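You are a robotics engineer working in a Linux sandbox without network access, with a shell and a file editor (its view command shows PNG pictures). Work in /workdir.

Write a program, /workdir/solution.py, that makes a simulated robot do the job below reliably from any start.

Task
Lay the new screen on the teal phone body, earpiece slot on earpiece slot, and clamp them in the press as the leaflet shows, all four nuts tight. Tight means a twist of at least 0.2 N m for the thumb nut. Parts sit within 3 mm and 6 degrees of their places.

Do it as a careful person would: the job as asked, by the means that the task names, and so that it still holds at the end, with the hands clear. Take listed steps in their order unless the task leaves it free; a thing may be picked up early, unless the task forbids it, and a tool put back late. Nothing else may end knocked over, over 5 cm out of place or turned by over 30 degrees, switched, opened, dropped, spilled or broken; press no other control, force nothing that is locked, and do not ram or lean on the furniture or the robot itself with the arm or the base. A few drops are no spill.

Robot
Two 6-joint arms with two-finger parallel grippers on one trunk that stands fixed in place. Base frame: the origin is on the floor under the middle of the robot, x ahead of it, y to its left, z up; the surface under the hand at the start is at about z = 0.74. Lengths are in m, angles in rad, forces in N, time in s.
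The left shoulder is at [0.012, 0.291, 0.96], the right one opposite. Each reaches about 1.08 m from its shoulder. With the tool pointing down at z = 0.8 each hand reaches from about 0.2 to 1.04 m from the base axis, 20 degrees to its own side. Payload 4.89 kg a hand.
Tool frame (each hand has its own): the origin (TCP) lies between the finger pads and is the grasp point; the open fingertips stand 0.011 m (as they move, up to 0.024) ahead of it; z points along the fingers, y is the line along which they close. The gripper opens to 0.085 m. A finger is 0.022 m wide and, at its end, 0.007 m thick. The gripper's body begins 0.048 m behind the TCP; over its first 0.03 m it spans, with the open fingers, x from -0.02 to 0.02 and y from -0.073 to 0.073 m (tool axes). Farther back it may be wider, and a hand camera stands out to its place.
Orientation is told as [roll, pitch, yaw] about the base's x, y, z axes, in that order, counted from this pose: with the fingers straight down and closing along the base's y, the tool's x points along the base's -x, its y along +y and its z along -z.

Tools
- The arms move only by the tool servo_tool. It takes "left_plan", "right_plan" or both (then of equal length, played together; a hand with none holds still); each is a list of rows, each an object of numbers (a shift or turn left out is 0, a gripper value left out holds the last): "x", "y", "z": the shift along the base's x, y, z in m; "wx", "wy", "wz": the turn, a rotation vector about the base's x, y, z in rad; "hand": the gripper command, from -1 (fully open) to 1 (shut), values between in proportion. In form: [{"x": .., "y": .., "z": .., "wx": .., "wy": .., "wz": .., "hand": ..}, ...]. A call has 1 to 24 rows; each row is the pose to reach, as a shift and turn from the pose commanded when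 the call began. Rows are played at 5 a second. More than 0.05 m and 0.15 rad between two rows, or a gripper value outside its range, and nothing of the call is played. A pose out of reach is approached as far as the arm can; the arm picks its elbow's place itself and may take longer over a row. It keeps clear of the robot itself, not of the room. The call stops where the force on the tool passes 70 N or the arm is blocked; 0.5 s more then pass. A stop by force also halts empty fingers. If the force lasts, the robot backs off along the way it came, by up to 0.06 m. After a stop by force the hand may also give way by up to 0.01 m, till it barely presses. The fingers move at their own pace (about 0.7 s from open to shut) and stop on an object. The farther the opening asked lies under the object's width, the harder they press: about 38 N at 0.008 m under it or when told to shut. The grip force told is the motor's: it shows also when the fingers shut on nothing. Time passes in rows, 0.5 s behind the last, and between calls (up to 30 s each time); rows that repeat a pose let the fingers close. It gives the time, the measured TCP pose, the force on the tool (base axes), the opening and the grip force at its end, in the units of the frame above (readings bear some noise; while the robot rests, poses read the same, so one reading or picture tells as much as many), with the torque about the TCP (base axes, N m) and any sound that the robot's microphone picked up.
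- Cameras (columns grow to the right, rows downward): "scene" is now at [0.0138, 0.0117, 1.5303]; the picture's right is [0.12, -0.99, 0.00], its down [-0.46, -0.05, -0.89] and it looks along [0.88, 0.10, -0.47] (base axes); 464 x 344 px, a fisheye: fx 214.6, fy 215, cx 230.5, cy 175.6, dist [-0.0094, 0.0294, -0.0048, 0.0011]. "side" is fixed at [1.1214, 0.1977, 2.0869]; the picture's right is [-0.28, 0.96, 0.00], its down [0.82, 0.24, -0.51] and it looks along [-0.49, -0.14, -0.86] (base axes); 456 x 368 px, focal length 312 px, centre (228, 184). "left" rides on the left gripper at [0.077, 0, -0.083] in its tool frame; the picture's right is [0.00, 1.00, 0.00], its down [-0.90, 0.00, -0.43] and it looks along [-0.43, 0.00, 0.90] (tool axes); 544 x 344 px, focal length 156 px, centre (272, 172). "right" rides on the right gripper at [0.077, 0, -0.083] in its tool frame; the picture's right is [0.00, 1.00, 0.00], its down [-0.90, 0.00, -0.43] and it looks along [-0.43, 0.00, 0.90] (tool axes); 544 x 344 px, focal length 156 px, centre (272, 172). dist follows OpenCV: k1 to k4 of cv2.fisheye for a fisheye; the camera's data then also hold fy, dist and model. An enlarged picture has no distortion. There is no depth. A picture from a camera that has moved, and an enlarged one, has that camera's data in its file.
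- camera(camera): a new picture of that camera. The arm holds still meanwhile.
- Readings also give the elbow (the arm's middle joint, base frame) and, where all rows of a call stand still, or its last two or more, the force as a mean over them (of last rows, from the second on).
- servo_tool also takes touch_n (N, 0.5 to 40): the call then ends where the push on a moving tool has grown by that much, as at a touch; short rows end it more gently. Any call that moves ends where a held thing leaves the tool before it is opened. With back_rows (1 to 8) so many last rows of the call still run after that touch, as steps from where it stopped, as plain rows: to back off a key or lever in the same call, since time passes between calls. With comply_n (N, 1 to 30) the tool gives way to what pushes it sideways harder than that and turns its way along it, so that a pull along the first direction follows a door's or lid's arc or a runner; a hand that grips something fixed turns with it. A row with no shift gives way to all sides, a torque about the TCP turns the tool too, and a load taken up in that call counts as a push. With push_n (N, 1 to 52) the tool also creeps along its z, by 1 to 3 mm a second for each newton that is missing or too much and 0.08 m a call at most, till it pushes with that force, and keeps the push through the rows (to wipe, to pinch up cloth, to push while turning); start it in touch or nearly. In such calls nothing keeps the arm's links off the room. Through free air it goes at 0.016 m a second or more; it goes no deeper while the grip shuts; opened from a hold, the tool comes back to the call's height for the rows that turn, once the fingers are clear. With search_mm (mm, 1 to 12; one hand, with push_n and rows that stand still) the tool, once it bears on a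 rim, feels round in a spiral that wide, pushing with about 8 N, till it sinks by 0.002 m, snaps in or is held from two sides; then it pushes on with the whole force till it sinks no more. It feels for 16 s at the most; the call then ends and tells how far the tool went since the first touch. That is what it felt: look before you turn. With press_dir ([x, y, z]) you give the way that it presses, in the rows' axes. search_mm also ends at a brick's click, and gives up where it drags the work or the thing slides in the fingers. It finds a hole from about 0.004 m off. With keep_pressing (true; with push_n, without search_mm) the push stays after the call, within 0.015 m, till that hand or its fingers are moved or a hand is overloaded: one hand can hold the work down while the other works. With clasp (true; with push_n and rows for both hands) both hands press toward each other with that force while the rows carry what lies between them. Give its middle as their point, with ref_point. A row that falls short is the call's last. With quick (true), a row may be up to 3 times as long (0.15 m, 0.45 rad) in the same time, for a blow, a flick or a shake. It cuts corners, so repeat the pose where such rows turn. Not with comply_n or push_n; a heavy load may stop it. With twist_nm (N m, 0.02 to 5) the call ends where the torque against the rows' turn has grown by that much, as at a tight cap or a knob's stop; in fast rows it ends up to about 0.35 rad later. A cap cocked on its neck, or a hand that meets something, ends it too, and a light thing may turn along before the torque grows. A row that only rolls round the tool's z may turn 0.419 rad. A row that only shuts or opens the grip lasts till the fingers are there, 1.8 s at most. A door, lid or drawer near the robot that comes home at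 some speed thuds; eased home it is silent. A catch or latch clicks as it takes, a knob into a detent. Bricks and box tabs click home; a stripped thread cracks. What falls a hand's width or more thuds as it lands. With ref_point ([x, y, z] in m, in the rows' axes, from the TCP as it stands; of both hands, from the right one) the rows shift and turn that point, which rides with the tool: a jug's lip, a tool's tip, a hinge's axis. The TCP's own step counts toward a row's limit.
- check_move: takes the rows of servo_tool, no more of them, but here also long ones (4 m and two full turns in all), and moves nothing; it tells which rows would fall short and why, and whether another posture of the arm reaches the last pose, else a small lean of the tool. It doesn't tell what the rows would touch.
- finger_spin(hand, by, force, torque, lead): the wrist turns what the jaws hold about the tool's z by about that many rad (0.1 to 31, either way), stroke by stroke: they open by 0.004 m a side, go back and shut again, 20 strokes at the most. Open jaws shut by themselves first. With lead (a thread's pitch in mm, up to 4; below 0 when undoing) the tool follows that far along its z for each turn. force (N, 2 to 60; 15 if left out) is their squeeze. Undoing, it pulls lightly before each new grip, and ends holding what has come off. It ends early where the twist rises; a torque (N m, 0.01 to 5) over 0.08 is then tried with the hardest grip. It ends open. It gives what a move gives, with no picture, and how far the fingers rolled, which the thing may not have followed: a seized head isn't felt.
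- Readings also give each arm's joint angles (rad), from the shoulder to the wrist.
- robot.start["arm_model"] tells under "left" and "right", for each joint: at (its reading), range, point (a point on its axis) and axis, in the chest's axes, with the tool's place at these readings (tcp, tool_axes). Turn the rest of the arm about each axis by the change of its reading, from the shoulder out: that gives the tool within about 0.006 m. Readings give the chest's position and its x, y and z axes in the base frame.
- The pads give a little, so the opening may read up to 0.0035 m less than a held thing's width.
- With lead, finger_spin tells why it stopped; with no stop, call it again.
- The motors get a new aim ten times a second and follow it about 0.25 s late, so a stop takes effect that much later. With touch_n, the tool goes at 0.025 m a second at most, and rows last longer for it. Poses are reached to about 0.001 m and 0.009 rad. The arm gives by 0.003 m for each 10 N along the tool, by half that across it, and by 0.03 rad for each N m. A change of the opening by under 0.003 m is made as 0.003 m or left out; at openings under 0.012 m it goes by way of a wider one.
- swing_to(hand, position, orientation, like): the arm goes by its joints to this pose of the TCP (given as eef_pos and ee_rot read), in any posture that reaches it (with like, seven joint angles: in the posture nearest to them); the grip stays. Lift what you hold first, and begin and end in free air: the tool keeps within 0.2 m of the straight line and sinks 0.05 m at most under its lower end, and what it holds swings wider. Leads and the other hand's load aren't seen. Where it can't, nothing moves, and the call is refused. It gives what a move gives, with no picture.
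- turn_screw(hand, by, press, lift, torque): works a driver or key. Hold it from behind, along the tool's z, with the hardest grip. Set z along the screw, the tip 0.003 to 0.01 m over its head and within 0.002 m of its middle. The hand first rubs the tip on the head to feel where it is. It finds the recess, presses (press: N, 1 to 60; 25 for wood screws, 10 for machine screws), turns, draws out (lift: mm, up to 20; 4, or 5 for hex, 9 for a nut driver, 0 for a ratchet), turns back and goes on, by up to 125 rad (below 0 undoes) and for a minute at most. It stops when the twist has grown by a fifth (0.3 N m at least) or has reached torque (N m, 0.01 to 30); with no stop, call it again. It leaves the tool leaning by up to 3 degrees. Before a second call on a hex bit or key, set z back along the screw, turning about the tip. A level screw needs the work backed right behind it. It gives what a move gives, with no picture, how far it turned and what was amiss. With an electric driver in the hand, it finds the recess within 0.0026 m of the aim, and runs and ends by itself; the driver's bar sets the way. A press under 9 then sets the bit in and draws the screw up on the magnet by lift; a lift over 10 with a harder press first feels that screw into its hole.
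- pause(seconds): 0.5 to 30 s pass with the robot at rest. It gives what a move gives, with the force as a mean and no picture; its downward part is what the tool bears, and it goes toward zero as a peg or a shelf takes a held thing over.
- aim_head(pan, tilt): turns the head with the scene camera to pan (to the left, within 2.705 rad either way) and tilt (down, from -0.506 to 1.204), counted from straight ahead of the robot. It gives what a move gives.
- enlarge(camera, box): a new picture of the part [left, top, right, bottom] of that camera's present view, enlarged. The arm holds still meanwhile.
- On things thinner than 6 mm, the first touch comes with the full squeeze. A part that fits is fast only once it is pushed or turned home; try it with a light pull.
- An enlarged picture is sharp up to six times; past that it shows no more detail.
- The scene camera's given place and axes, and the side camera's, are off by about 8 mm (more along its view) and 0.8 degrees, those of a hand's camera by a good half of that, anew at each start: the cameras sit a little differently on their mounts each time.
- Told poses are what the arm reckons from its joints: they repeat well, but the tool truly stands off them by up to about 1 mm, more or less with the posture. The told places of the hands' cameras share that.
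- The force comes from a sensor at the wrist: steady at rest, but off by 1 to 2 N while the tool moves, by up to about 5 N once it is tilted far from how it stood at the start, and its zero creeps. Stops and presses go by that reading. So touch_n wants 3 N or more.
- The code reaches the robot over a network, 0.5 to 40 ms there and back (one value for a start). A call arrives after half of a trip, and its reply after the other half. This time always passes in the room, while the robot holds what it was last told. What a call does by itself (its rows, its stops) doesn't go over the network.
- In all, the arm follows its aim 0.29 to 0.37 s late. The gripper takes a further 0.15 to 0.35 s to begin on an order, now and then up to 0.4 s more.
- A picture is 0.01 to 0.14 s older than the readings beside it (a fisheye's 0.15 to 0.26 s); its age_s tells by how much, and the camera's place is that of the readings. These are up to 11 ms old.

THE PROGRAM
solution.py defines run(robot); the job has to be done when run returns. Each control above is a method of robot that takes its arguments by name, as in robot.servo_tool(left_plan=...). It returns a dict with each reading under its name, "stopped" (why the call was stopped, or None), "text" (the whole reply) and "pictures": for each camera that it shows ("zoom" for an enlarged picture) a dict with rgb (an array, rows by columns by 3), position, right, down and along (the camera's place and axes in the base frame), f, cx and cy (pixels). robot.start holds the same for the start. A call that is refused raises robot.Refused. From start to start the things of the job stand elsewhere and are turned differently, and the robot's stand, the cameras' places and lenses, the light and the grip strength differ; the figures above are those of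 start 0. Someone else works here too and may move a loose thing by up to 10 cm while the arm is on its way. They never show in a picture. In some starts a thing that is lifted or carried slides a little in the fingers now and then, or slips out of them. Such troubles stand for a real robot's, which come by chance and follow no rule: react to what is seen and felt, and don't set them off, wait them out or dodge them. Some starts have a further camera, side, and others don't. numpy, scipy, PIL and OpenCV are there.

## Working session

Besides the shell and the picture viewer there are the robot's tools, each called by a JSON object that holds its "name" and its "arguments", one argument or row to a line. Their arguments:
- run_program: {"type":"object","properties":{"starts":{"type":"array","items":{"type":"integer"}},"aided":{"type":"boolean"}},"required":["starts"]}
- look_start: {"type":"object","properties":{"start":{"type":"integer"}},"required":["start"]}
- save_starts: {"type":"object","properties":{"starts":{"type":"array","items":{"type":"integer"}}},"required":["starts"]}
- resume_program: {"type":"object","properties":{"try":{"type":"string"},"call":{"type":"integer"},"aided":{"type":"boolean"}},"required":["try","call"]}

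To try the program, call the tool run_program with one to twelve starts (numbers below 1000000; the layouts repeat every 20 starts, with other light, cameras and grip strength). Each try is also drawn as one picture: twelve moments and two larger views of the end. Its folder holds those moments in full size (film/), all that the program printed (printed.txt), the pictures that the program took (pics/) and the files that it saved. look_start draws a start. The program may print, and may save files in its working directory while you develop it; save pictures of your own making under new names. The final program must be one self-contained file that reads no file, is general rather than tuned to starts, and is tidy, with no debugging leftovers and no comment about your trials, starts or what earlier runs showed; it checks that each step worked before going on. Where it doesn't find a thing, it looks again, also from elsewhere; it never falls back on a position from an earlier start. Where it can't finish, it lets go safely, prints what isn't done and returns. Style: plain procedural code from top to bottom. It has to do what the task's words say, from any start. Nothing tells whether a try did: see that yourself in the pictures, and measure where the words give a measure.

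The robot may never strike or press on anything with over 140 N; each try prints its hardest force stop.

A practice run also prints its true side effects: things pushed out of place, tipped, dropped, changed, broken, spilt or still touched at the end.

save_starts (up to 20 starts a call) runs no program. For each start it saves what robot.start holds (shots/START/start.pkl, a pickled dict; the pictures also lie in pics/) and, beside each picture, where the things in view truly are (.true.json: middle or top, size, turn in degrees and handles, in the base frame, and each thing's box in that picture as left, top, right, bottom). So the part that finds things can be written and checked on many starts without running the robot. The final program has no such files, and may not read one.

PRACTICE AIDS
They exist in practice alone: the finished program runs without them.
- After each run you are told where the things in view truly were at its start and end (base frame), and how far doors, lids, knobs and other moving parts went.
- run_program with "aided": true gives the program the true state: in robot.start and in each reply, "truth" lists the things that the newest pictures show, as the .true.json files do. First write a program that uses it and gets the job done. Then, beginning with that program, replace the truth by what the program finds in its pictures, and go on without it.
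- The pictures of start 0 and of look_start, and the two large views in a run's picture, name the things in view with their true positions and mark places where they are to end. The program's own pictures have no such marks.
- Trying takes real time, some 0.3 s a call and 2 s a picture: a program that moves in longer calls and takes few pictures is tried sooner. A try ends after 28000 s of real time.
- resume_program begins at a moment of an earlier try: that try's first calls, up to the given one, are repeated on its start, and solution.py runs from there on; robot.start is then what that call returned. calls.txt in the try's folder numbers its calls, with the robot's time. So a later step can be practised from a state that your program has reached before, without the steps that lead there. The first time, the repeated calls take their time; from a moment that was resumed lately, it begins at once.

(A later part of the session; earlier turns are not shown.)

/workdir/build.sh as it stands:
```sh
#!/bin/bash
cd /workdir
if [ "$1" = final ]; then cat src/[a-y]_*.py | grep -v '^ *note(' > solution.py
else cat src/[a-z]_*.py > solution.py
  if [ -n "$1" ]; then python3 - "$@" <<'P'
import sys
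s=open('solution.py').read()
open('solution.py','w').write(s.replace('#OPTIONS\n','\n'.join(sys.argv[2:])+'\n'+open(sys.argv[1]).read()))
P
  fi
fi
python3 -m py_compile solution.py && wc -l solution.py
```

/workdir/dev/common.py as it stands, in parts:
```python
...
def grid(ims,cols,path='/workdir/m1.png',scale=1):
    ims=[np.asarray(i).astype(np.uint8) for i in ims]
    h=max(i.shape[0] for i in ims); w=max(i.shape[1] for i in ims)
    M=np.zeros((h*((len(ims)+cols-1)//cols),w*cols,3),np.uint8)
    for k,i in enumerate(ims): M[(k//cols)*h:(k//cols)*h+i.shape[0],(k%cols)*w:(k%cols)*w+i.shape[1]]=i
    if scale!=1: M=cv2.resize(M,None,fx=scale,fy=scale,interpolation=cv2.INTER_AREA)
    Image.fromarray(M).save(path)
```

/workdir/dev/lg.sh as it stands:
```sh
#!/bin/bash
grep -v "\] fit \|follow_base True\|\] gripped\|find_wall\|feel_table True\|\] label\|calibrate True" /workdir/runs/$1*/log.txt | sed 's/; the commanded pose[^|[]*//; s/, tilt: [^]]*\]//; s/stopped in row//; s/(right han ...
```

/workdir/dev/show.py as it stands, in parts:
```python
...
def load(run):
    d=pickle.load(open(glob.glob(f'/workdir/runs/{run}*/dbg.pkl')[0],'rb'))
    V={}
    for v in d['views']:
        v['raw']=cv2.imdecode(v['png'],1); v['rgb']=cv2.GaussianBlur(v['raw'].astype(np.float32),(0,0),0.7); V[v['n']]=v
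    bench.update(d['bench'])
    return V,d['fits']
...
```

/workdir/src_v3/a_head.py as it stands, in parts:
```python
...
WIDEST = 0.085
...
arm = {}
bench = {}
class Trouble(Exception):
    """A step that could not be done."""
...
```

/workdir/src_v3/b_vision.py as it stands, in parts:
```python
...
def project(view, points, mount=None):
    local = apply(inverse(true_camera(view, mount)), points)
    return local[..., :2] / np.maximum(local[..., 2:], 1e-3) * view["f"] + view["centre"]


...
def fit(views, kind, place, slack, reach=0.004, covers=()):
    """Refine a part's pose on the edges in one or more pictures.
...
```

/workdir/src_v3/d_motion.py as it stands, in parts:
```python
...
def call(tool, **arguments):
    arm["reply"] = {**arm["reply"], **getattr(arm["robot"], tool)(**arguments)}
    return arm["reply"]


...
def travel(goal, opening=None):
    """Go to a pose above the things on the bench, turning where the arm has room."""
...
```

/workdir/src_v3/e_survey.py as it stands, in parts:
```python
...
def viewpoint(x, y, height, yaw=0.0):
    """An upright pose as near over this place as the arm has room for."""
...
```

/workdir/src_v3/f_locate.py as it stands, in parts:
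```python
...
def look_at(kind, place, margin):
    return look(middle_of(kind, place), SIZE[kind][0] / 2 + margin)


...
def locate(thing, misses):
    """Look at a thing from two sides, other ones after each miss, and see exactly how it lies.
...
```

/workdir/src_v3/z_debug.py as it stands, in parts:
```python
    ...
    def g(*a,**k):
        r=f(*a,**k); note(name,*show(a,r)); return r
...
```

View /workdir/runs/026_start209/film.png

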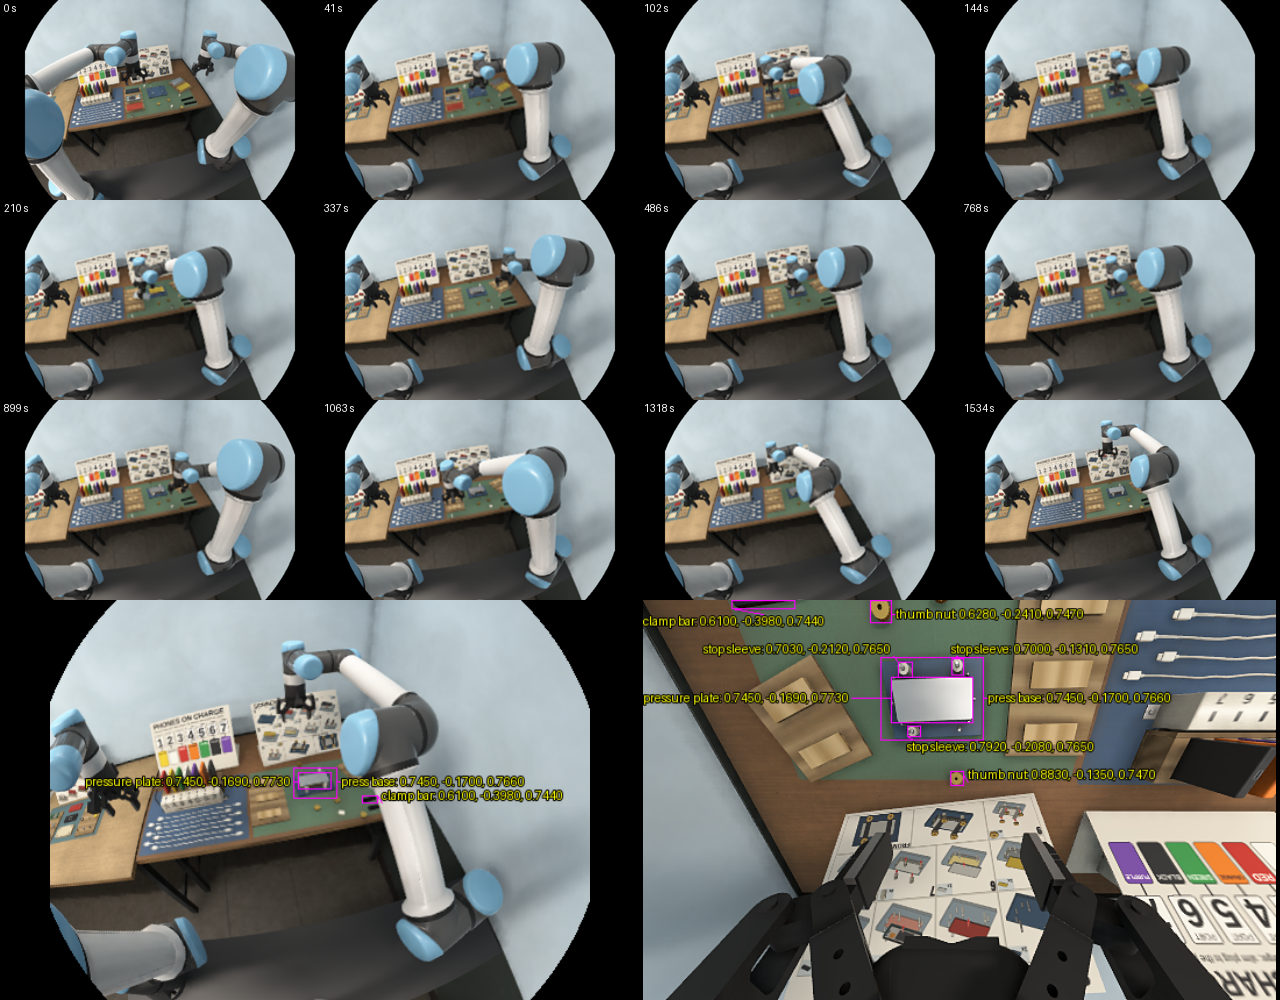

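```bash
cd /workdir && dev/lg.sh 026_start209 190 | awk '/\[487 t/{p=1} p' | grep -v "slide\|search\|SANK\|put sleeve 0.0[12]" | sed 's/| w.*//' | head -90; for r in runs/026_start20*; do echo ${r##*/} $(grep -c "locate.*False" $r/log.txt) $(grep "calibrate" $r/log.txt | cut -c1-120); done
```

```text
[505 t799] locate sleeve True 0.9917 [0. 0. 0.] [ 554.5 -244.5  737.5]  
[505 t799] plan sleeve [0. 0. 0.] [ 0.6994 -0.132   0.7539] [0. 0. 3.] 0 
[510 t809] lifted sleeve 
[556 t900] locate sleeve True 0.9917 [0. 0. 0.] [ 553.5 -244.3  738.1]  
[556 t900] plan sleeve [0. 0. 0.] [ 0.6992 -0.1324  0.7539] [0. 0. 3.] 0 
[561 t910] lifted sleeve 
[575 t927] put sleeve 0.0099 
[582 t946] put sleeve 0.0099 
[600 t974] put sleeve 0.0097 
[611 t997] locate sleeve True 0.9917 [0. 0. 0.] [ 552.7 -243.2  738.1]  
[611 t997] plan sleeve [0. 0. 0.] [ 0.6995 -0.1318  0.7539] [0. 0. 3.] 0 
[616 t1007] lifted sleeve 
[617 t1008] STOP servo_tool  4 : the held thing left the tool[0.6486, -0.1695, 0.8467] 
[622 t1013] locate sleeve False 0.0 [0. 0. 0.] [ 649.2 -169.8  747.9]  
[632 t1023] survey bar610,-398 bar562,-408 nut608,-155 nut627,-241 nut531,-319 nut882,-134 sle538,59 sle563,-239 sle702,154 
[636 t1034] locate sleeve False 0.0 [-4. 88. 64.] [ 560.3 -250.7  744.3]  
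[646 t1044] survey bar608,-398 bar562,-406 nut628,-241 nut609,-155 nut531,-319 nut885,-136 sle537,60 sle696,-145 sle941,-106 
[651 t1055] locate sleeve True 0.9141 [0. 0. 0.] [ 700.5 -131.3  752.5]  
[651 t1055] PLACED sleeve 
[655 t1064] locate sleeve True 0.6667 [0. 0. 0.] [538.4  60.6 740.3]  
[655 t1064] plan sleeve [ 0.  0. 30.] [ 0.7027 -0.2121  0.7539] [0. 0. 2.] 0 
[660 t1080] lifted sleeve 
[666 t1088] put sleeve 0.0009 
[673 t1094] locate sleeve True 0.9048 [0. 0. 0.] [ 703.9 -211.2  751.8]  
[673 t1094] PLACED sleeve 
[677 t1097] locate sleeve False 0.3345 [-4. 64.  3.] [ 929.2 -129.1  762.3]  
[687 t1114] survey bar609,-397 bar561,-407 nut607,-154 nut627,-240 nut531,-318 nut883,-135 sle703,154 
[691 t1125] locate sleeve False 0.0 [ -28.   62. -125.] [712.5 167.1 729. ]  
[701 t1141] survey bar611,-399 bar561,-407 nut608,-153 nut628,-241 nut531,-319 nut883,-134 sle801,-115 
[705 t1151] locate sleeve False 0.1271 [-2. 80. 93.] [ 769.9 -129.   814.5]  
[715 t1167] survey bar609,-399 bar561,-407 nut628,-241 nut607,-155 nut530,-319 nut882,-135 sle965,-330 
[719 t1177] locate sleeve False 0.5141 [42. 35. 65.] [ 975.7 -310.6  769.9]  
[729 t1192] survey bar609,-397 bar561,-405 nut607,-153 nut627,-240 nut883,-134 nut530,-318 sle975,-362 
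[733 t1203] locate sleeve False 0.0 [-53.  90.  44.] [ 978.6 -374.3  743.6]  
[743 t1220] survey bar609,-397 bar561,-407 nut628,-241 nut608,-154 nut531,-318 nut882,-135 sle929,-56 
[747 t1230] locate sleeve False 0.4916 [ -0.  83. -90.] [893.1 -40.6 820.5]  
[757 t1256] survey bar609,-399 bar561,-407 nut607,-154 nut627,-240 nut883,-135 nut530,-319 sle975,-150 
[761 t1265] locate sleeve False 0.433 [-13.  57.  58.] [ 967.6 -148.7  776.1]  
[771 t1285] survey bar607,-397 bar561,-407 nut626,-241 nut606,-155 nut530,-319 nut883,-134 sle967,161 
[775 t1295] locate sleeve False 0.0 [0. 0. 0.] [966.9 160.9 739.9]  
[785 t1308] survey bar609,-397 bar561,-407 nut627,-240 nut608,-154 nut531,-318 nut883,-134 sle958,44 
[789 t1319] locate sleeve False 0.0 [-5. 89. 95.] [957.   27.1 754.8]  
[799 t1330] survey bar609,-399 bar561,-409 nut627,-242 nut607,-155 nut883,-135 nut531,-320 sle959,-253 
[803 t1340] locate sleeve False 0.2512 [  8.  87. 107.] [ 963.9 -265.8  745.4]  
[813 t1357] survey bar609,-397 bar561,-405 nut628,-241 nut608,-153 nut531,-318 nut882,-135 sle928,-7 
[817 t1368] locate sleeve False 0.3443 [ -5.  81. -85.] [945.7  -7.6 758.4]  
[827 t1387] survey bar609,-399 bar561,-407 nut607,-155 nut883,-134 nut627,-241 nut531,-319 sle498,-182 
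[831 t1399] locate sleeve False 0.0 [-0. 87. 90.] [ 495.5 -189.2  751.3]  
[841 t1411] survey bar609,-397 bar561,-407 nut607,-154 nut531,-319 nut627,-240 nut882,-134 sle499,-104 
[845 t1421] locate sleeve False 0.0 [-0. 85. 91.] [ 498.1 -110.2  751.9]  
[855 t1432] survey bar609,-399 bar561,-407 nut629,-242 nut609,-153 nut883,-135 nut530,-319 sle934,-77 
[859 t1443] locate sleeve False 0.4224 [-7. 57. -2.] [908.9 -68.5 780.3]  
[869 t1460] survey bar609,-399 bar561,-407 nut608,-154 nut626,-241 nut883,-135 nut537,-319 sle656,154 
[873 t1472] locate sleeve False 0.0 [ -4.  67. -89.] [659.4 165.6 735.3]  
[883 t1489] survey bar609,-399 bar561,-407 nut628,-241 nut607,-154 nut531,-320 nut883,-135 sle746,-115 
[888 t1499] locate sleeve False 0.0 [ 73.  57. 167.] [ 741.9 -130.5  769.2]  
[898 t1514] survey bar609,-399 bar561,-407 nut607,-155 nut627,-241 nut883,-135 nut531,-319 sle480,-251 
[902 t1523] locate sleeve False 0.061 [ 10.  82. -82.] [ 475.1 -234.1  779.7]  
[912 t1534] survey bar609,-397 bar563,-407 nut608,-155 nut627,-241 nut883,-135 nut532,-319 sle679,198 
026_start200 1 [21 t37] calibrate True [-0.004 0.0039 0.0004 -0.0012 -0.006 -0.0019] | w 0.0848 g 0.0
026_start201 0 [20 t35] calibrate True [-0.001 0.0001 0.0009 -0.0015 0.0037 0.0035] | w 0.0852 g 0.0
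026_start202 0 [20 t36] calibrate True [ 0.0043 0.0019 -0.0001 0.0138 0.0097 0.0092] | w 0.0851 g 0.1
026_start203 0 [21 t35] calibrate True [-0.0015 0.001 0.0022 0.0051 0.0019 0.0077] | w 0.0851 g 0.1
026_start204 2 [20 t35] calibrate True [ 0.0018 -0.0049 0.0005 0.0058 -0.0008 0.0053] | w 0.0848 g 0.0
026_start205 0 [20 t36] calibrate True [ 0.0008 -0.0036 0.0029 0.0028 -0.0028 0.0033] | w 0.0851 g 0.0
026_start206 1 [20 t34] calibrate True [ 0.0015 0.0025 0.0013 0.0031 -0.0017 -0.0056] | w 0.0848 g 0.0
026_start207 0 [20 t35] calibrate True [-0.0025 0.0025 0.0065 -0.0055 0.0032 0.0014] | w 0.0848 g 0.1
026_start208 0 [20 t34] calibrate True [-0. -0.0015 -0.0076 -0.0048 0.0012 0.0029] | w 0.0851 g 0.0
026_start209 25 [21 t38] calibrate True [ 0.0021 0.0004 -0.0003 -0.0018 -0.0068 -0.0052] | w 0.0851 g 0.0
```

```bash
cd /workdir && for r in runs/026_start20[0-8]; do echo == ${r##*/}; dev/lg.sh ${r##*/} 170 | grep "False\|blocked\|missed\|left the\|push\|NO ROOM" | sed 's/| w.*//' ; done; echo; for r in runs/026_start20*; do echo ${r##*/} $(grep "locate sleeve" $r/log.txt | sed 's/.*\] \[\(.*\)\].*/\1/' | awk '{printf "%s ", $3}' | cut -c1-100); done
```

```text
== 026_start200
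[181 t279] missed sleeve 
[187 t284] locate sleeve False 0.0 [0. 0. 0.] [ 713.  -121.4  739.9]  
== 026_start201
[165 t226] follow_base False 
== 026_start202
== 026_start203
[279 t381] push [  0. -32. -80.] [-0.015   0.0887] 
== 026_start204
[46 t81] STOP servo_tool  1 : the held thing left the tool[0.8905, -0.293, 0.8151] 
[171 t255] STOP servo_tool  4 : the held thing left the tool[0.8823, -0.3333, 0.8484] 
[177 t260] locate sleeve False 0.0 [19. 58. 34.] [ 873.7 -331.1  762.9]  
[311 t437] locate bar False 0.0 [-21.  15.  89.] [ 637.8 -456.   738.9]  
== 026_start205
[40 t78] missed bed 
[120 t189] missed pad 
== 026_start206
[79 t120] locate body False 0.0 [ 13.   1. -97.] [ 628.9 -180.4  751.4]  
[152 t236] missed plate 
== 026_start207
[66 t104] STOP servo_tool  5 : the held thing left the tool[0.7519, -0.1698, 0.8344] 
== 026_start208
[437 t922] STOP servo_tool  4 : the held thing left the tool[0.5514, -0.2785, 0.8405] 

026_start200 740.1 739.2 739.9 741. 753.1 740. 754.2 739.3 753.7 755.4 754.2
026_start201 740. 754.3 741.5 754.4 739.8 754.1 741. 755.4
026_start202 740.6 754.8 741. 755.4 740.6 754.8 740.5 755.4
026_start203 739.3 754. 740.3 753.5 740.2 754.7 740.1 753.3
026_start204 739.9 762.9 740. 753.2 738.4 754.6 739.5 754.3 739.7 752.9
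026_start205 740.5 754.3 740.8 754.9 739.3 753.2 739.9 752.7
026_start206 740.4 753.9 740.3 754.3 739.9 754.8 739.6 754.1
026_start207 740.9 754.3 739.4 753.8 740.7 753.9 739.6 754.7
026_start208 739.3 753.6 740.4 754.1 739.7 754. 740.6 753.9
026_start209 736.3 738.2 751.9 736.5 735.4 738.9 750. 736.6 805.2 739.6 738.1 738. 737.3 737.5 738.1 738.1 747.9
```

```bash
cd /workdir && cat dev/t_one.py; cat dev/show.py | head -60; grep "fit sleeve" runs/026_start209/log.txt | head -12 | cut -c1-120
```

```text
# draw recognise() on given looks: run n kind ...
from show import *
def note(*a): pass
ims=[]; a=sys.argv[1:]; last=None
for run,n,k in zip(a[::3],a[1::3],a[2::3]):
    if run!=last: V,F=load(run); last=run
    f=min((f for f in F if len(f.get('ns',[]))==2),key=lambda f:abs(f['ns'][-1]-int(n))); views=[V[i] for i in f['ns']]
    b=[g for g in F if g['kind']=='base' and g['n']<=f['n']+1 and g['q']>0.6]; bench['base']=level(b[-1]['pose']); bench['base'][2,3]=bench['table']; bench['placed']=[]
    p,q=recognise(views,k,f['guess'] if 'lying' not in f['kind'] else level(f['guess'])); print(run,n,round(q,2),np.degrees(tilt_of(p)).round(),[round(coloured(v,k,p),2) for v in views])
    for v in views:
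        im=draw(v,k,p,None,3); e=find_edges(v,k,p,0.0006)
        for u in (e[1]+0.5)*3-0.5: cv2.circle(im,(int(u[0]*8),int(u[1]*8)),8,(0,255,255),-1,cv2.LINE_AA,3)
        c=np.clip((project(v,middle_of(k,p))*3).astype(int),200,np.array(im.shape[1::-1])-200); ims.append(im[c[1]-200:c[1]+200,c[0]-200:c[0]+200])
grid(ims,4)
from common import *
def load(run):
    d=pickle.load(open(glob.glob(f'/workdir/runs/{run}*/dbg.pkl')[0],'rb'))
    V={}
    for v in d['views']:
        v['raw']=cv2.imdecode(v['png'],1); v['rgb']=cv2.GaussianBlur(v['raw'].astype(np.float32),(0,0),0.7); V[v['n']]=v
    bench.update(d['bench'])
    return V,d['fits']
if __name__=='__main__':
    V,F=load(sys.argv[1]); ims=[]
    for n in map(int,sys.argv[2:]):
        n=min(V,key=lambda k:abs(k-n)); v=V[n]; im=v['raw'].copy()
        for f in F:
            if f['n']==n:
                draw(v,f['kind'],f['pose'],im)
                if f['kind']=='base':
                    for st in STUDS:
                        u=project(v,apply(f['pose'],[*st,STUD_TOP])); cv2.circle(im,(int(u[0]*8),int(u[1]*8)),8,(255,0,0),-1,cv2.LINE_AA,3)
        cv2.putText(im,str(n),(3,16),0,0.6,(255,255,0),2); ims.append(im)
    grid(ims,3 if len(ims)!=4 else 2)
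[169 t258] fit sleeve q 0.93 d [ 0.89  1.65 -3.54] [0. 0. 0.]  | w 0.0851 g 0.0
[169 t258] fit sleeve q 0.93 d [-0.32 -0.84  4.39] [0. 0. 0.]  | w 0.0851 g 0.0
[169 t258] fit sleeve q 0.93 d [-0.05  0.69 -3.76] [0. 0. 0.]  | w 0.0851 g 0.0
[183 t280] fit sleeve q 0.71 d [ 0.32  1.11 -1.69] [0. 0. 0.]  | w 0.0851 g 0.0
[183 t280] fit sleeve q 0.25 d [-12.31  -1.76  -0.8 ] [-12.9  10.6  -1.2]  | w 0.0851 g 0.0
[183 t280] fit sleeve q 0.13 d [ 2.02  3.73 -0.83] [ 11.8 -42.8  -4.6]  | w 0.0851 g 0.0
[183 t280] fit sleeve q 0.13 d [-8.94  2.08  0.68] [ 5.9 -1.5 -0.1]  | w 0.0851 g 0.0
[183 t280] fit sleeve q 0.29 d [ 7.48 -6.43 -2.1 ] [-15.   -6.5   0.9]  | w 0.0851 g 0.0
[183 t280] fit sleeve q 0.23 d [ 6.12 -3.8  -2.97] [-8.1 -6.5  0.5]  | w 0.0851 g 0.0
[183 t280] fit sleeve q 0.14 d [ 1.63 -1.66 -0.05] [-6.5 11.4 -0.7]  | w 0.0851 g 0.0
[183 t280] fit sleeve q 0.17 d [-8.27 -2.54  2.63] [-10.   22.2  -2. ]  | w 0.0851 g 0.0
[183 t280] fit sleeve q 0.25 d [-1.52  1.79 -1.26] [ 8.5 23.9  1.8]  | w 0.0851 g 0.0
```

```bash
cd /workdir && cat dev/t_rec.py; ls dev; df -h /workdir | tail -1; du -sh runs
```

```text
# replay all two-view looks of some runs through recognise()
from show import *
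import re
def note(*a): pass
kinds=sys.argv[2].split(','); verbose=len(sys.argv)>3
rows=[]; ims=[]
for r in sorted(x for p in sys.argv[1].split(',') for x in glob.glob(f'/workdir/runs/{p}*')):
    if not glob.glob(r+'/dbg.pkl'): continue
    V,F=load(r.split('/')[-1]); seen=set(); placed=list(bench['placed'])
    pn=[int(m) for m in re.findall(r'\[(\d+) t\d+\] PLACED',open(r+'/log.txt').read())]; rep={}
    for f in F:
        if len(f.get('ns',[]))!=2 or tuple(f['ns']) in seen: continue
        seen.add(tuple(f['ns'])); views=[V[n] for n in f['ns']]; k=f['kind'].replace('lying ','')
        if k not in kinds: continue
        T=[t for t in views[-1]['truth'] or [] if NAME.get(t['name'])==k] or [dict(centre=np.zeros(3),tilt=-1)]
        t=min(T,key=lambda t:np.linalg.norm(t['centre'][:2]-f['guess'][:2,3]))
        d0=np.linalg.norm(t['centre'][:2]-f['guess'][:2,3])
        key=tuple(np.round(f['guess'][:2,3]/0.01)); rep[key]=rep.get(key,0)+1
        if rep[key]>3: continue
        b=[g for g in F if g['kind']=='base' and g['n']<=f['n']+1 and g['q']>0.6]
        bench['base']=level(b[-1]['pose']); bench['base'][2,3]=bench['table']; bench['placed']=placed[:sum(n<f['n'] for n in pn)]; bench['white']=f['white']
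        guess=f['guess'] if 'lying' not in f['kind'] else level(f['guess'])
        t0=time.time(); p,q=recognise(views,k,guess); dt=time.time()-t0
        t=min(T,key=lambda t:np.linalg.norm(t['centre'][:2]-p[:2,3])) if q>0.58 else t
        e=(middle_of(k,p)-t['centre'])*1000; tt=min(t['tilt'],180-t['tilt']) if k=='sleeve' else t['tilt']
        rows.append((r[-11:],f['ns'][-1],k,d0,tt,q,e,np.degrees(tilt_of(p)),dt))
        bad=np.linalg.norm(e)>3.5 or abs(np.degrees(tilt_of(p))-tt)>8
        isplaced=any(o==k and np.linalg.norm(middle_of(k,s)-t['centre'])<0.008 for o,s in placed_parts())
        if (q>0.58 and bad) or (q<=0.58 and d0<0.04 and not isplaced) or tt>5 and verbose or 0.45<q<0.66:
            print(r[-11:],f['ns'][-1],k,f"d0 {d0*1000:.0f} tilt {tt} -> q {q:.2f} e {e.round(1)} tilt {np.degrees(tilt_of(p)):.0f} {dt:.1f}s",'WRONG' if q>0.58 and bad else 'miss' if q<=0.58 else 'ok',flush=True)
print(len(rows),'looks; tilted',sum(r[4]>2 for r in rows),'found',sum(r[5]>0.58 for r in rows),'mean q',np.mean([r[5] for r in rows if r[5]>0.58]),'time',np.mean([r[-1] for r in rows]),np.max([r[-1] for r in rows]))
ba0.py
colstat.py
common.py
drops.sh
e1.py
e2.py
e3.py
exp_head.py
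lg.sh
lib0.py
mkexp.py
mont.py
opt_drop.py
opt_flat.py
show.py
sub.py
t_cal.py
t_det.py
t_edge.py
t_fallen.py
t_fit.py
t_model.py
t_moved.py
t_neg.py
t_neg2.py
t_nut.py
t_one.py
t_orth.py
t_plan.py
t_prof.py
t_rec.py
t_refit.py
t_right.py
t_room.py
vis0.py
walls.py
x_region.py
/dev/vda        252G  5.7G   76G   7% /
4.3G	runs
```

```bash
cd /workdir/dev && python3 t_one.py 026_start209 169 sleeve 026_start209 218 sleeve 026_start209 250 sleeve 026_start209 636 sleeve
```

```text
026_start209 169 0.0 0.0 [np.float32(1.0), np.float32(1.0)]
026_start209 218 0.0 0.0 [np.float32(1.0), np.float32(1.0)]
026_start209 250 0.42 85.0 [np.float32(1.0), np.float32(0.87)]
026_start209 636 0.0 88.0 [np.float32(1.0), np.float32(1.0)]
```

View /workdir/m1.png

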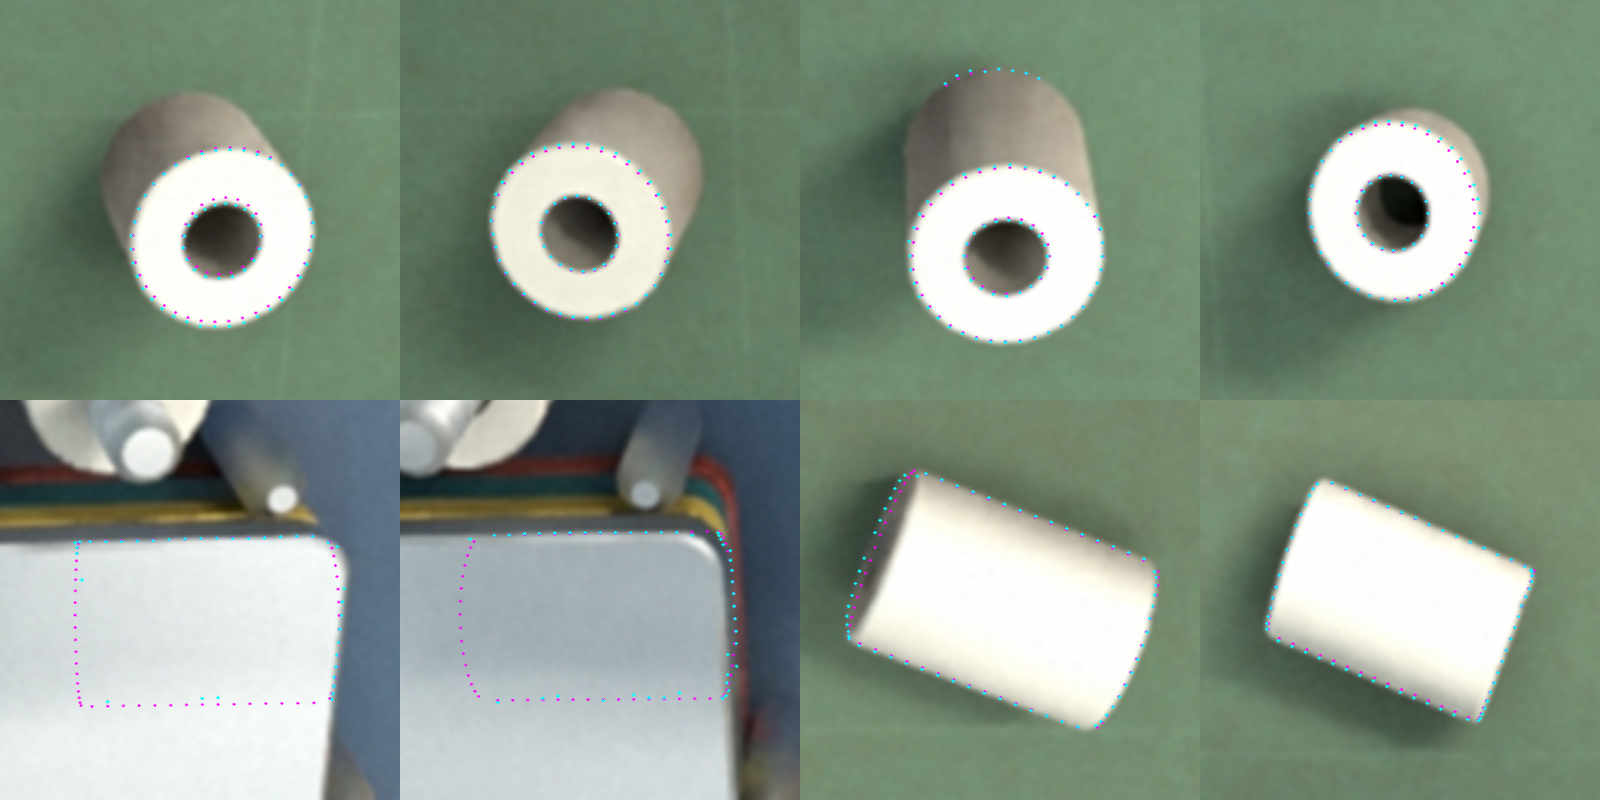

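```bash
cd /workdir && for r in runs/026_start20*; do echo ${r##*/} $(grep "feel_table" $r/log.txt | awk '{print $5}') $(grep "locate \(bed\|body\|screen\|pad\|plate\) True" $r/log.txt | sed 's/.*\] \[\(.*\)\].*/\1/' | awk '{printf "%s ", $3}' | cut -c1-100); done; dev/lg.sh 026_start209 150 | head -12; grep "fit base" runs/026_start209/log.txt | head -12 | cut -c1-110
```

```text
026_start200 0.7399 755.8 753.7 756.1 758.1 755.8 755.6 765.3 755.6 766.8 756.1 771.6 771.4
026_start201 0.7401 756.4 754.5 756.3 758.6 756.5 764.6 756.4 766.9 755.7 771. 771.1
026_start202 0.7407 756.7 754.5 756.5 759.2 757.3 766. 756.8 767.9 756.9 772.1 772.1
026_start203 0.7402 756. 754.5 756. 757.6 756.6 765.4 756.1 766.9 756.7 770.4 770.5
026_start204 0.7399 755.8 753.6 755.9 757.4 755.2 755.9 765. 755.7 766.4 755.5 771.4 770.9
026_start205 0.7403 766.4 755.8 754.2 756.4 758.2 756.1 764. 762. 756.6 766.3 756.1 770.7 770.3
026_start206 0.7402 755.9 754.3 755.9 758. 755.9 764.3 756.6 766.7 760.5 756.5 771.3 771.2
026_start207 0.7404 756.3 754.7 756.6 769.2 756.7 758.6 756.5 764.5 756.3 766.9 756.5 771.2 770.9
026_start208 0.7399 755.6 754. 756.1 758. 756.2 763.9 756. 766.5 756.1 771.2 771.
026_start209 0.7399 755.8 752.6 756.2 757.1 756.5 762.9 750.7 766.8 751.2 756.1 771.8
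[33 t50] survey bed617,31 bod707,34 scr797,34 pad746,-416 pla830,-383 bar610,-400 bar562,-408 nut607,-155 nut531,-320 nut628,-241 nut882,-134 sle653,-
[37 t65] locate bed True 0.6625 [ 1. -0. 91.] [617.7  33.  755.8]  | w 0.0851 g 0.0
[37 t65] plan bed [ 0.  0. 91.] [ 0.7458 -0.1696  0.7539] [ 0.  0. 92.] 0 | w 0.0851 g 0.0
[42 t80] lifted bed | w 0.0587 g 28.6
[44 t81] slide bed 0.9577 0.293 [-0.1585 -0.0536 -0.1986] 0.2343 | w 0.0587 g 27.7
[49 t88] put bed -0.0003 | w 0.0587 g 28.2
[50 t88] slide bed 0.9859 0.0706 [ 0.0108 -0.0434  0.0396] -0.0944 | w 0.0587 g 28.2
[50 t88] off [ 0.0503 -0.028  -0.3008] [-0.1146 -0.0573  0.1252] | w 0.0587 g 28.2
[57 t95] locate bed True 0.8875 [-0.  1. 91.] [ 746.1 -168.8  752.6]  | w 0.0847 g 0.0
[57 t95] PLACED bed | w 0.0847 g 0.0
[61 t98] locate body True 0.9518 [  0.  -0. -89.] [707.8  34.3 756.2]  | w 0.0847 g 0.1
[61 t98] plan body [ 0.  0. 91.] [ 0.7457 -0.1694  0.7579] [ 0.  0. 92.] 0 | w 0.0847 g 0.1
[5 t6] fit base q 0.87 d [ 0.18 -0.16 -1.33] [-0.3 -0.5  1.8]  | w 0.0851 g 0.1
[11 t21] fit base q 0.98 d [-0.54 -0.13 -0.38] [-0.  -0.6  1.8]  | w 0.0851 g 0.1
[13 t23] fit base q 0.98 d [-0.18 -0.14 -0.48] [0.4 0.1 1.9]  | w 0.0851 g 0.2
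[15 t26] fit base q 0.97 d [ 0.16  1.43 -0.51] [0.2 0.4 1.8]  | w 0.0851 g 0.0
[17 t30] fit base q 0.98 d [ 0.36 -0.06 -0.66] [ 0.2 -0.6  1.8]  | w 0.0851 g 0.0
[19 t35] fit base q 0.98 d [-2.04 -0.39 -0.8 ] [-0.5  0.2 -3.3]  | w 0.0847 g 0.2
[21 t38] fit base q 0.94 d [-2.24  0.01 -0.45] [-0.3 -0.1  1.8]  | w 0.0851 g 0.0
[45 t81] fit base q 0.95 d [-0.14 -0.17  0.  ] [0. 0. 0.]  | w 0.0587 g 27.7
[57 t95] fit base q 0.98 d [-0.02  0.03  0.  ] [ 0.  0. -0.]  | w 0.0847 g 0.0
[69 t111] fit base q 0.95 d [ 0.2  -0.06  0.  ] [0. 0. 0.]  | w 0.0587 g 28.2
[81 t125] fit base q 0.98 d [-0.52  0.37  0.  ] [ 0.  0. -0.]  | w 0.0851 g 0.0
[93 t142] fit base q 0.95 d [ 0.77 -0.11  0.  ] [0. 0. 0.]  | w 0.0557 g 28.0
```

```bash
cd /workdir && ls runs/026_start209 runs/026_start209/pics | head -20; for r in runs/026_start20*; do echo ${r##*/} $(cat $r/pics/*zoom*.json 2>/dev/null | grep -o '"age_s": *[0-9.]*' | awk '{print $2}' | sort | uniq -c | head -5); done; sed -n 165,172p runs/026_start209/calls.txt | cut -c1-200
```

```text
runs/026_start209:
all.txt
calls.txt
dbg.pkl
film
film.png
log.txt
pics
printed.txt
solution.py

runs/026_start209/pics:
000_left.json
000_left.png
000_right.json
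000_right.png
000_scene.json
000_scene.png
000_side.json
000_side.png
026_start200 3 0.02 4 0.021 7 0.022 2 0.023 6 0.024
026_start201 1 0.017 3 0.018 7 0.019 4 0.02 9 0.021
026_start202 3 0.021 4 0.022 3 0.023 3 0.024 4 0.025
026_start203 3 0.02 9 0.021 3 0.022 5 0.023 8 0.024
026_start204 9 0.018 8 0.019 4 0.02 7 0.021 5 0.022
026_start205 3 0.083 7 0.084 7 0.086 4 0.087 5 0.088
026_start206 1 0.012 3 0.013 1 0.014 4 0.015 5 0.016
026_start207 5 0.014 7 0.015 5 0.016 6 0.017 5 0.018
026_start208 3 0.02 6 0.021 1 0.022 2 0.023 9 0.024
026_start209 2 0.097 10 0.098 9 0.099 13 0.1 13 0.101
165 250.8 s enlarge
166 256.8 s servo_tool
167 256.8 s enlarge
168 257.9 s servo_tool
169 257.9 s enlarge
170 260.9 s servo_tool
171 260.9 s enlarge
172 262.5 s servo_tool
```

```bash
cd /workdir && cat > dev/opt_age.py <<'E'
def assemble(kind):
    things=[t for t in bench['loose'] if t['kind']=='sleeve']
    for thing in things[:3]:
        for wait in (0,0.5):
            views=[]; g=thing['pose']
            for dy in (-0.04,0.04):
                travel(viewpoint(g[0,3]+0.02,g[1,3]+dy,0.14),WIDEST)
                if wait: call('pause',seconds=wait)
                views.append(look_at('sleeve',g,0.04))
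            p,q=fit(views,'sleeve',g,(0.008,0.008,0.008,0,0,0),0.005)
            print('wait',wait,(p[:3,3]*1000).round(1),round(q,2),arm['reply']['pictures']['zoom'].get('age_s'))
    raise Trouble('test')
E
./build.sh dev/opt_age.py
```

```text
1679 solution.py
```

{"name": "run_program", "arguments": {
  "starts": [209],
  "aided": true
}}

```text
start 209: the program ran to its end; ended at 83 s after 64 calls; force stops 0; side effects: none; picture: runs/027_start209/film.png
truly, at the start (base frame, m): press base middle [0.746, -0.17, 0.766], turned -88.0 degrees; silicone bed middle [0.618, 0.032, 0.758], turned -89.0 degrees; bare phone body middle [0.708, 0.034, 0.76], turned -89.0 degrees; new screen middle [0.798, 0.035, 0.757], turned -89.0 degrees; soft pad middle [0.745, -0.416, 0.758], turned -68.0 degrees; pressure plate middle [0.829, -0.382, 0.759], turned -68.0 degrees; clamp bar middle [0.562, -0.406, 0.744], turned 1.0 degrees; clamp bar middle [0.61, -0.398, 0.744], turned 6.0 degrees; stop sleeve middle [0.836, -0.076, 0.751], turned -56.0 degrees; stop sleeve middle [0.558, -0.246, 0.751], turned 74.0 degrees; stop sleeve middle [0.653, -0.344, 0.751], turned 116.0 degrees; stop sleeve middle [0.54, 0.06, 0.751], turned 164.0 degrees; thumb nut middle [0.628, -0.241, 0.747], turned 143.0 degrees; thumb nut middle [0.608, -0.155, 0.747], turned -102.0 degrees; thumb nut middle [0.883, -0.135, 0.747], turned 96.0 degrees; thumb nut middle [0.532, -0.319, 0.747], turned -122.0 degrees
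truly, at the end (base frame, m): press base middle [0.746, -0.17, 0.766], turned -88.0 degrees; silicone bed middle [0.618, 0.032, 0.758], turned -89.0 degrees; bare phone body middle [0.708, 0.034, 0.76], turned -89.0 degrees; new screen middle [0.798, 0.035, 0.757], turned -89.0 degrees; soft pad middle [0.745, -0.416, 0.758], turned -68.0 degrees; pressure plate middle [0.829, -0.382, 0.759], turned -68.0 degrees; clamp bar middle [0.562, -0.406, 0.744], turned 1.0 degrees; clamp bar middle [0.61, -0.398, 0.744], turned 6.0 degrees; stop sleeve middle [0.836, -0.076, 0.751], turned -56.0 degrees; stop sleeve middle [0.558, -0.246, 0.751], turned 74.0 degrees; stop sleeve middle [0.653, -0.344, 0.751], turned 116.0 degrees; stop sleeve middle [0.54, 0.06, 0.751], turned 164.0 degrees; thumb nut middle [0.628, -0.241, 0.747], turned 143.0 degrees; thumb nut middle [0.608, -0.155, 0.747], turned -102.0 degrees; thumb nut middle [0.883, -0.135, 0.747], turned 96.0 degrees; thumb nut middle [0.532, -0.319, 0.747], turned -122.0 degrees
wait 0 [ 652.7 -343.4  740.3] 1.0 0.118
wait 0.5 [ 652.6 -343.5  740.3] 0.99 0.114
wait 0 [ 557.7 -246.1  739.4] 0.79 0.111
wait 0.5 [ 557.4 -246.3  740.3] 1.0 0.101
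wait 0 [836.8 -75.9 737.5] 0.87 0.13
wait 0.5 [835.8 -76.6 740.5] 1.0 0.111
Not done: test. Still to be fitted: bed, body, screen, pad, plate, sleeve, bar, nut.
```

```bash
cd /workdir/dev && python3 - <<'E'
from show import *
def note(*a): pass
ims=[]
for run,ns in (('025_start104',(274,276,286,291,300)),('025_start114',(196,198,268,282))):
    V,F=load(run)
    for n in ns:
        n=min(V,key=lambda k:abs(k-n)); v=V[n]
        c=project(v,bench['base'][:3,3]+(0,0,0.036)); 
        im=v['raw'].copy(); cv2.putText(im,str(n),(3,16),0,0.6,(255,255,0),2); ims.append(im)
    del V,F
grid(ims,3)
E
```

```text
(no output)
```

View /workdir/m1.png

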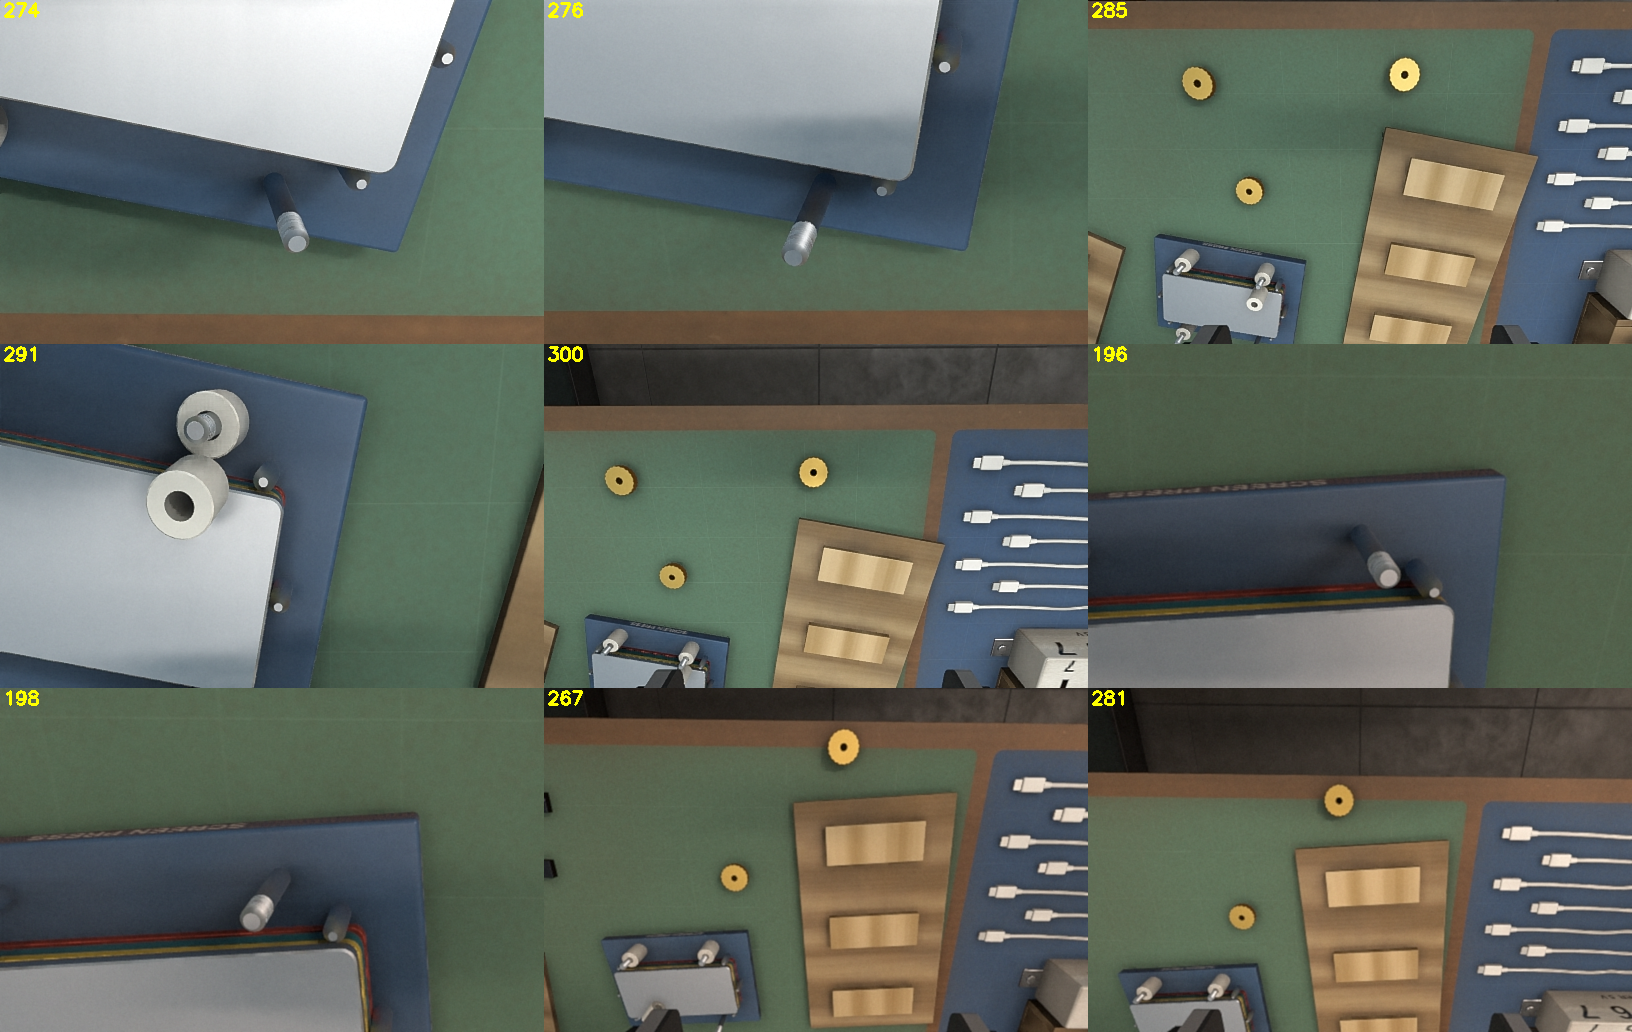

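```bash
cd /workdir/dev && python3 - <<'E'
from show import *
def note(*a): pass
ims=[]
for run,ns in (('025_start100',(502,504,494)),('025_start108',(485,487,481))):
    V,F=load(run)
    for n in ns:
        n=min(V,key=lambda k:abs(k-n)); v=V[n]
        im=v['raw'].copy(); cv2.putText(im,str(n),(3,16),0,0.6,(255,255,0),2); ims.append(im)
    del V,F
grid(ims,3)
E
dev=../dev; $dev/lg.sh 025_start108 170 | grep -A3 "^\[488" | head -5; cat t_right.py | head -30
```

```text
[488 t718] locate nut True 0.8838 [-40.   6.  74.] [674.1 -79.4 743.5] vs truth [-0.1 -0.6 -1.2] tilt 42 | w 0.0853 g 0.1
[488 t718] NO ROOM nut | w 0.0853 g 0.1
[492 t731] locate nut True 0.8898 [  25.   34. -163.] [674.2 -79.2 744.7] vs truth [-0.1 -0.4 -0. ] tilt 42 | w 0.0853 g 0.1
[492 t731] NO ROOM nut | w 0.0853 g 0.1
[496 t742] locate nut True 0.8578 [ 10.  40. 173.] [673.9 -79.4 744.5] vs truth [-0.4 -0.7 -0.2] tilt 42 | w 0.0853 g 0.1
from show import *
def note(*a): pass
rng=np.random.default_rng(0)
for run in sys.argv[1:]:
    V,F=load(run); del V; base=bench['base']; bench['failed']=[]
    bench['placed']=[(k,flat_pose(*s)) for k in LAYERS for s in SEATS[k]]; bench['loose']=[]
    for kind,tilt in (('sleeve',90),('nut',180),('nut',90),('nut',42)):
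        out=[]; t0=time.time()
        for i in range(12):
            while True:
                p=hand_pose((*(base[:2,3]+rng.uniform((-0.22,-0.28),(0.13,0.25))),0.74),np.radians((0,tilt,rng.uniform(0,360))))@flat_pose(0,0,0,rng.uniform(0,6))
                p=raised(p,bench['table']-footing(kind,p)[2,3]); th={'kind':kind,'pose':p}
                own=block(kind,p)
                if hand_room(apply(own[0],rectangle(0,2*own[1],2*own[2],0,0.001)[:,:3]),blocks_around(th,p))>0: break
            bench['loose']=[th]; steps=''
            for k in range(4):
                if not is_tumbled(kind,th['pose']): break
                plan=choose_grip(th)
                if plan is None:
                    pl=plan_push(th,0) or plan_push(th,1)
                    if pl is None: steps+='X'; break
                    steps+='p'; th['pose']=pl[2]; continue
                g,goal=plan; tl=np.degrees(tilt_of(goal))
                steps+=('e' if width_in(kind,g)!=SIZE[kind][1] else '')+f"[{np.degrees(angles_of(th['pose']@g))[1]:.0f}>{np.degrees(angles_of(goal@g))[1]:.0f}:{tl:.0f}]"
                f=footing(kind,goal)
                th['pose']=flat_pose(*f[:3,3]) if tl<20 else f@pose((0,0,SIZE[kind][1]/2),(0,np.pi/2,0))@pose((0,0,-SIZE[kind][2]/2))
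            out.append(steps)
        print(run[-2:],kind,tilt,f"{(time.time()-t0)/12:.1f}s",' '.join(out))
```

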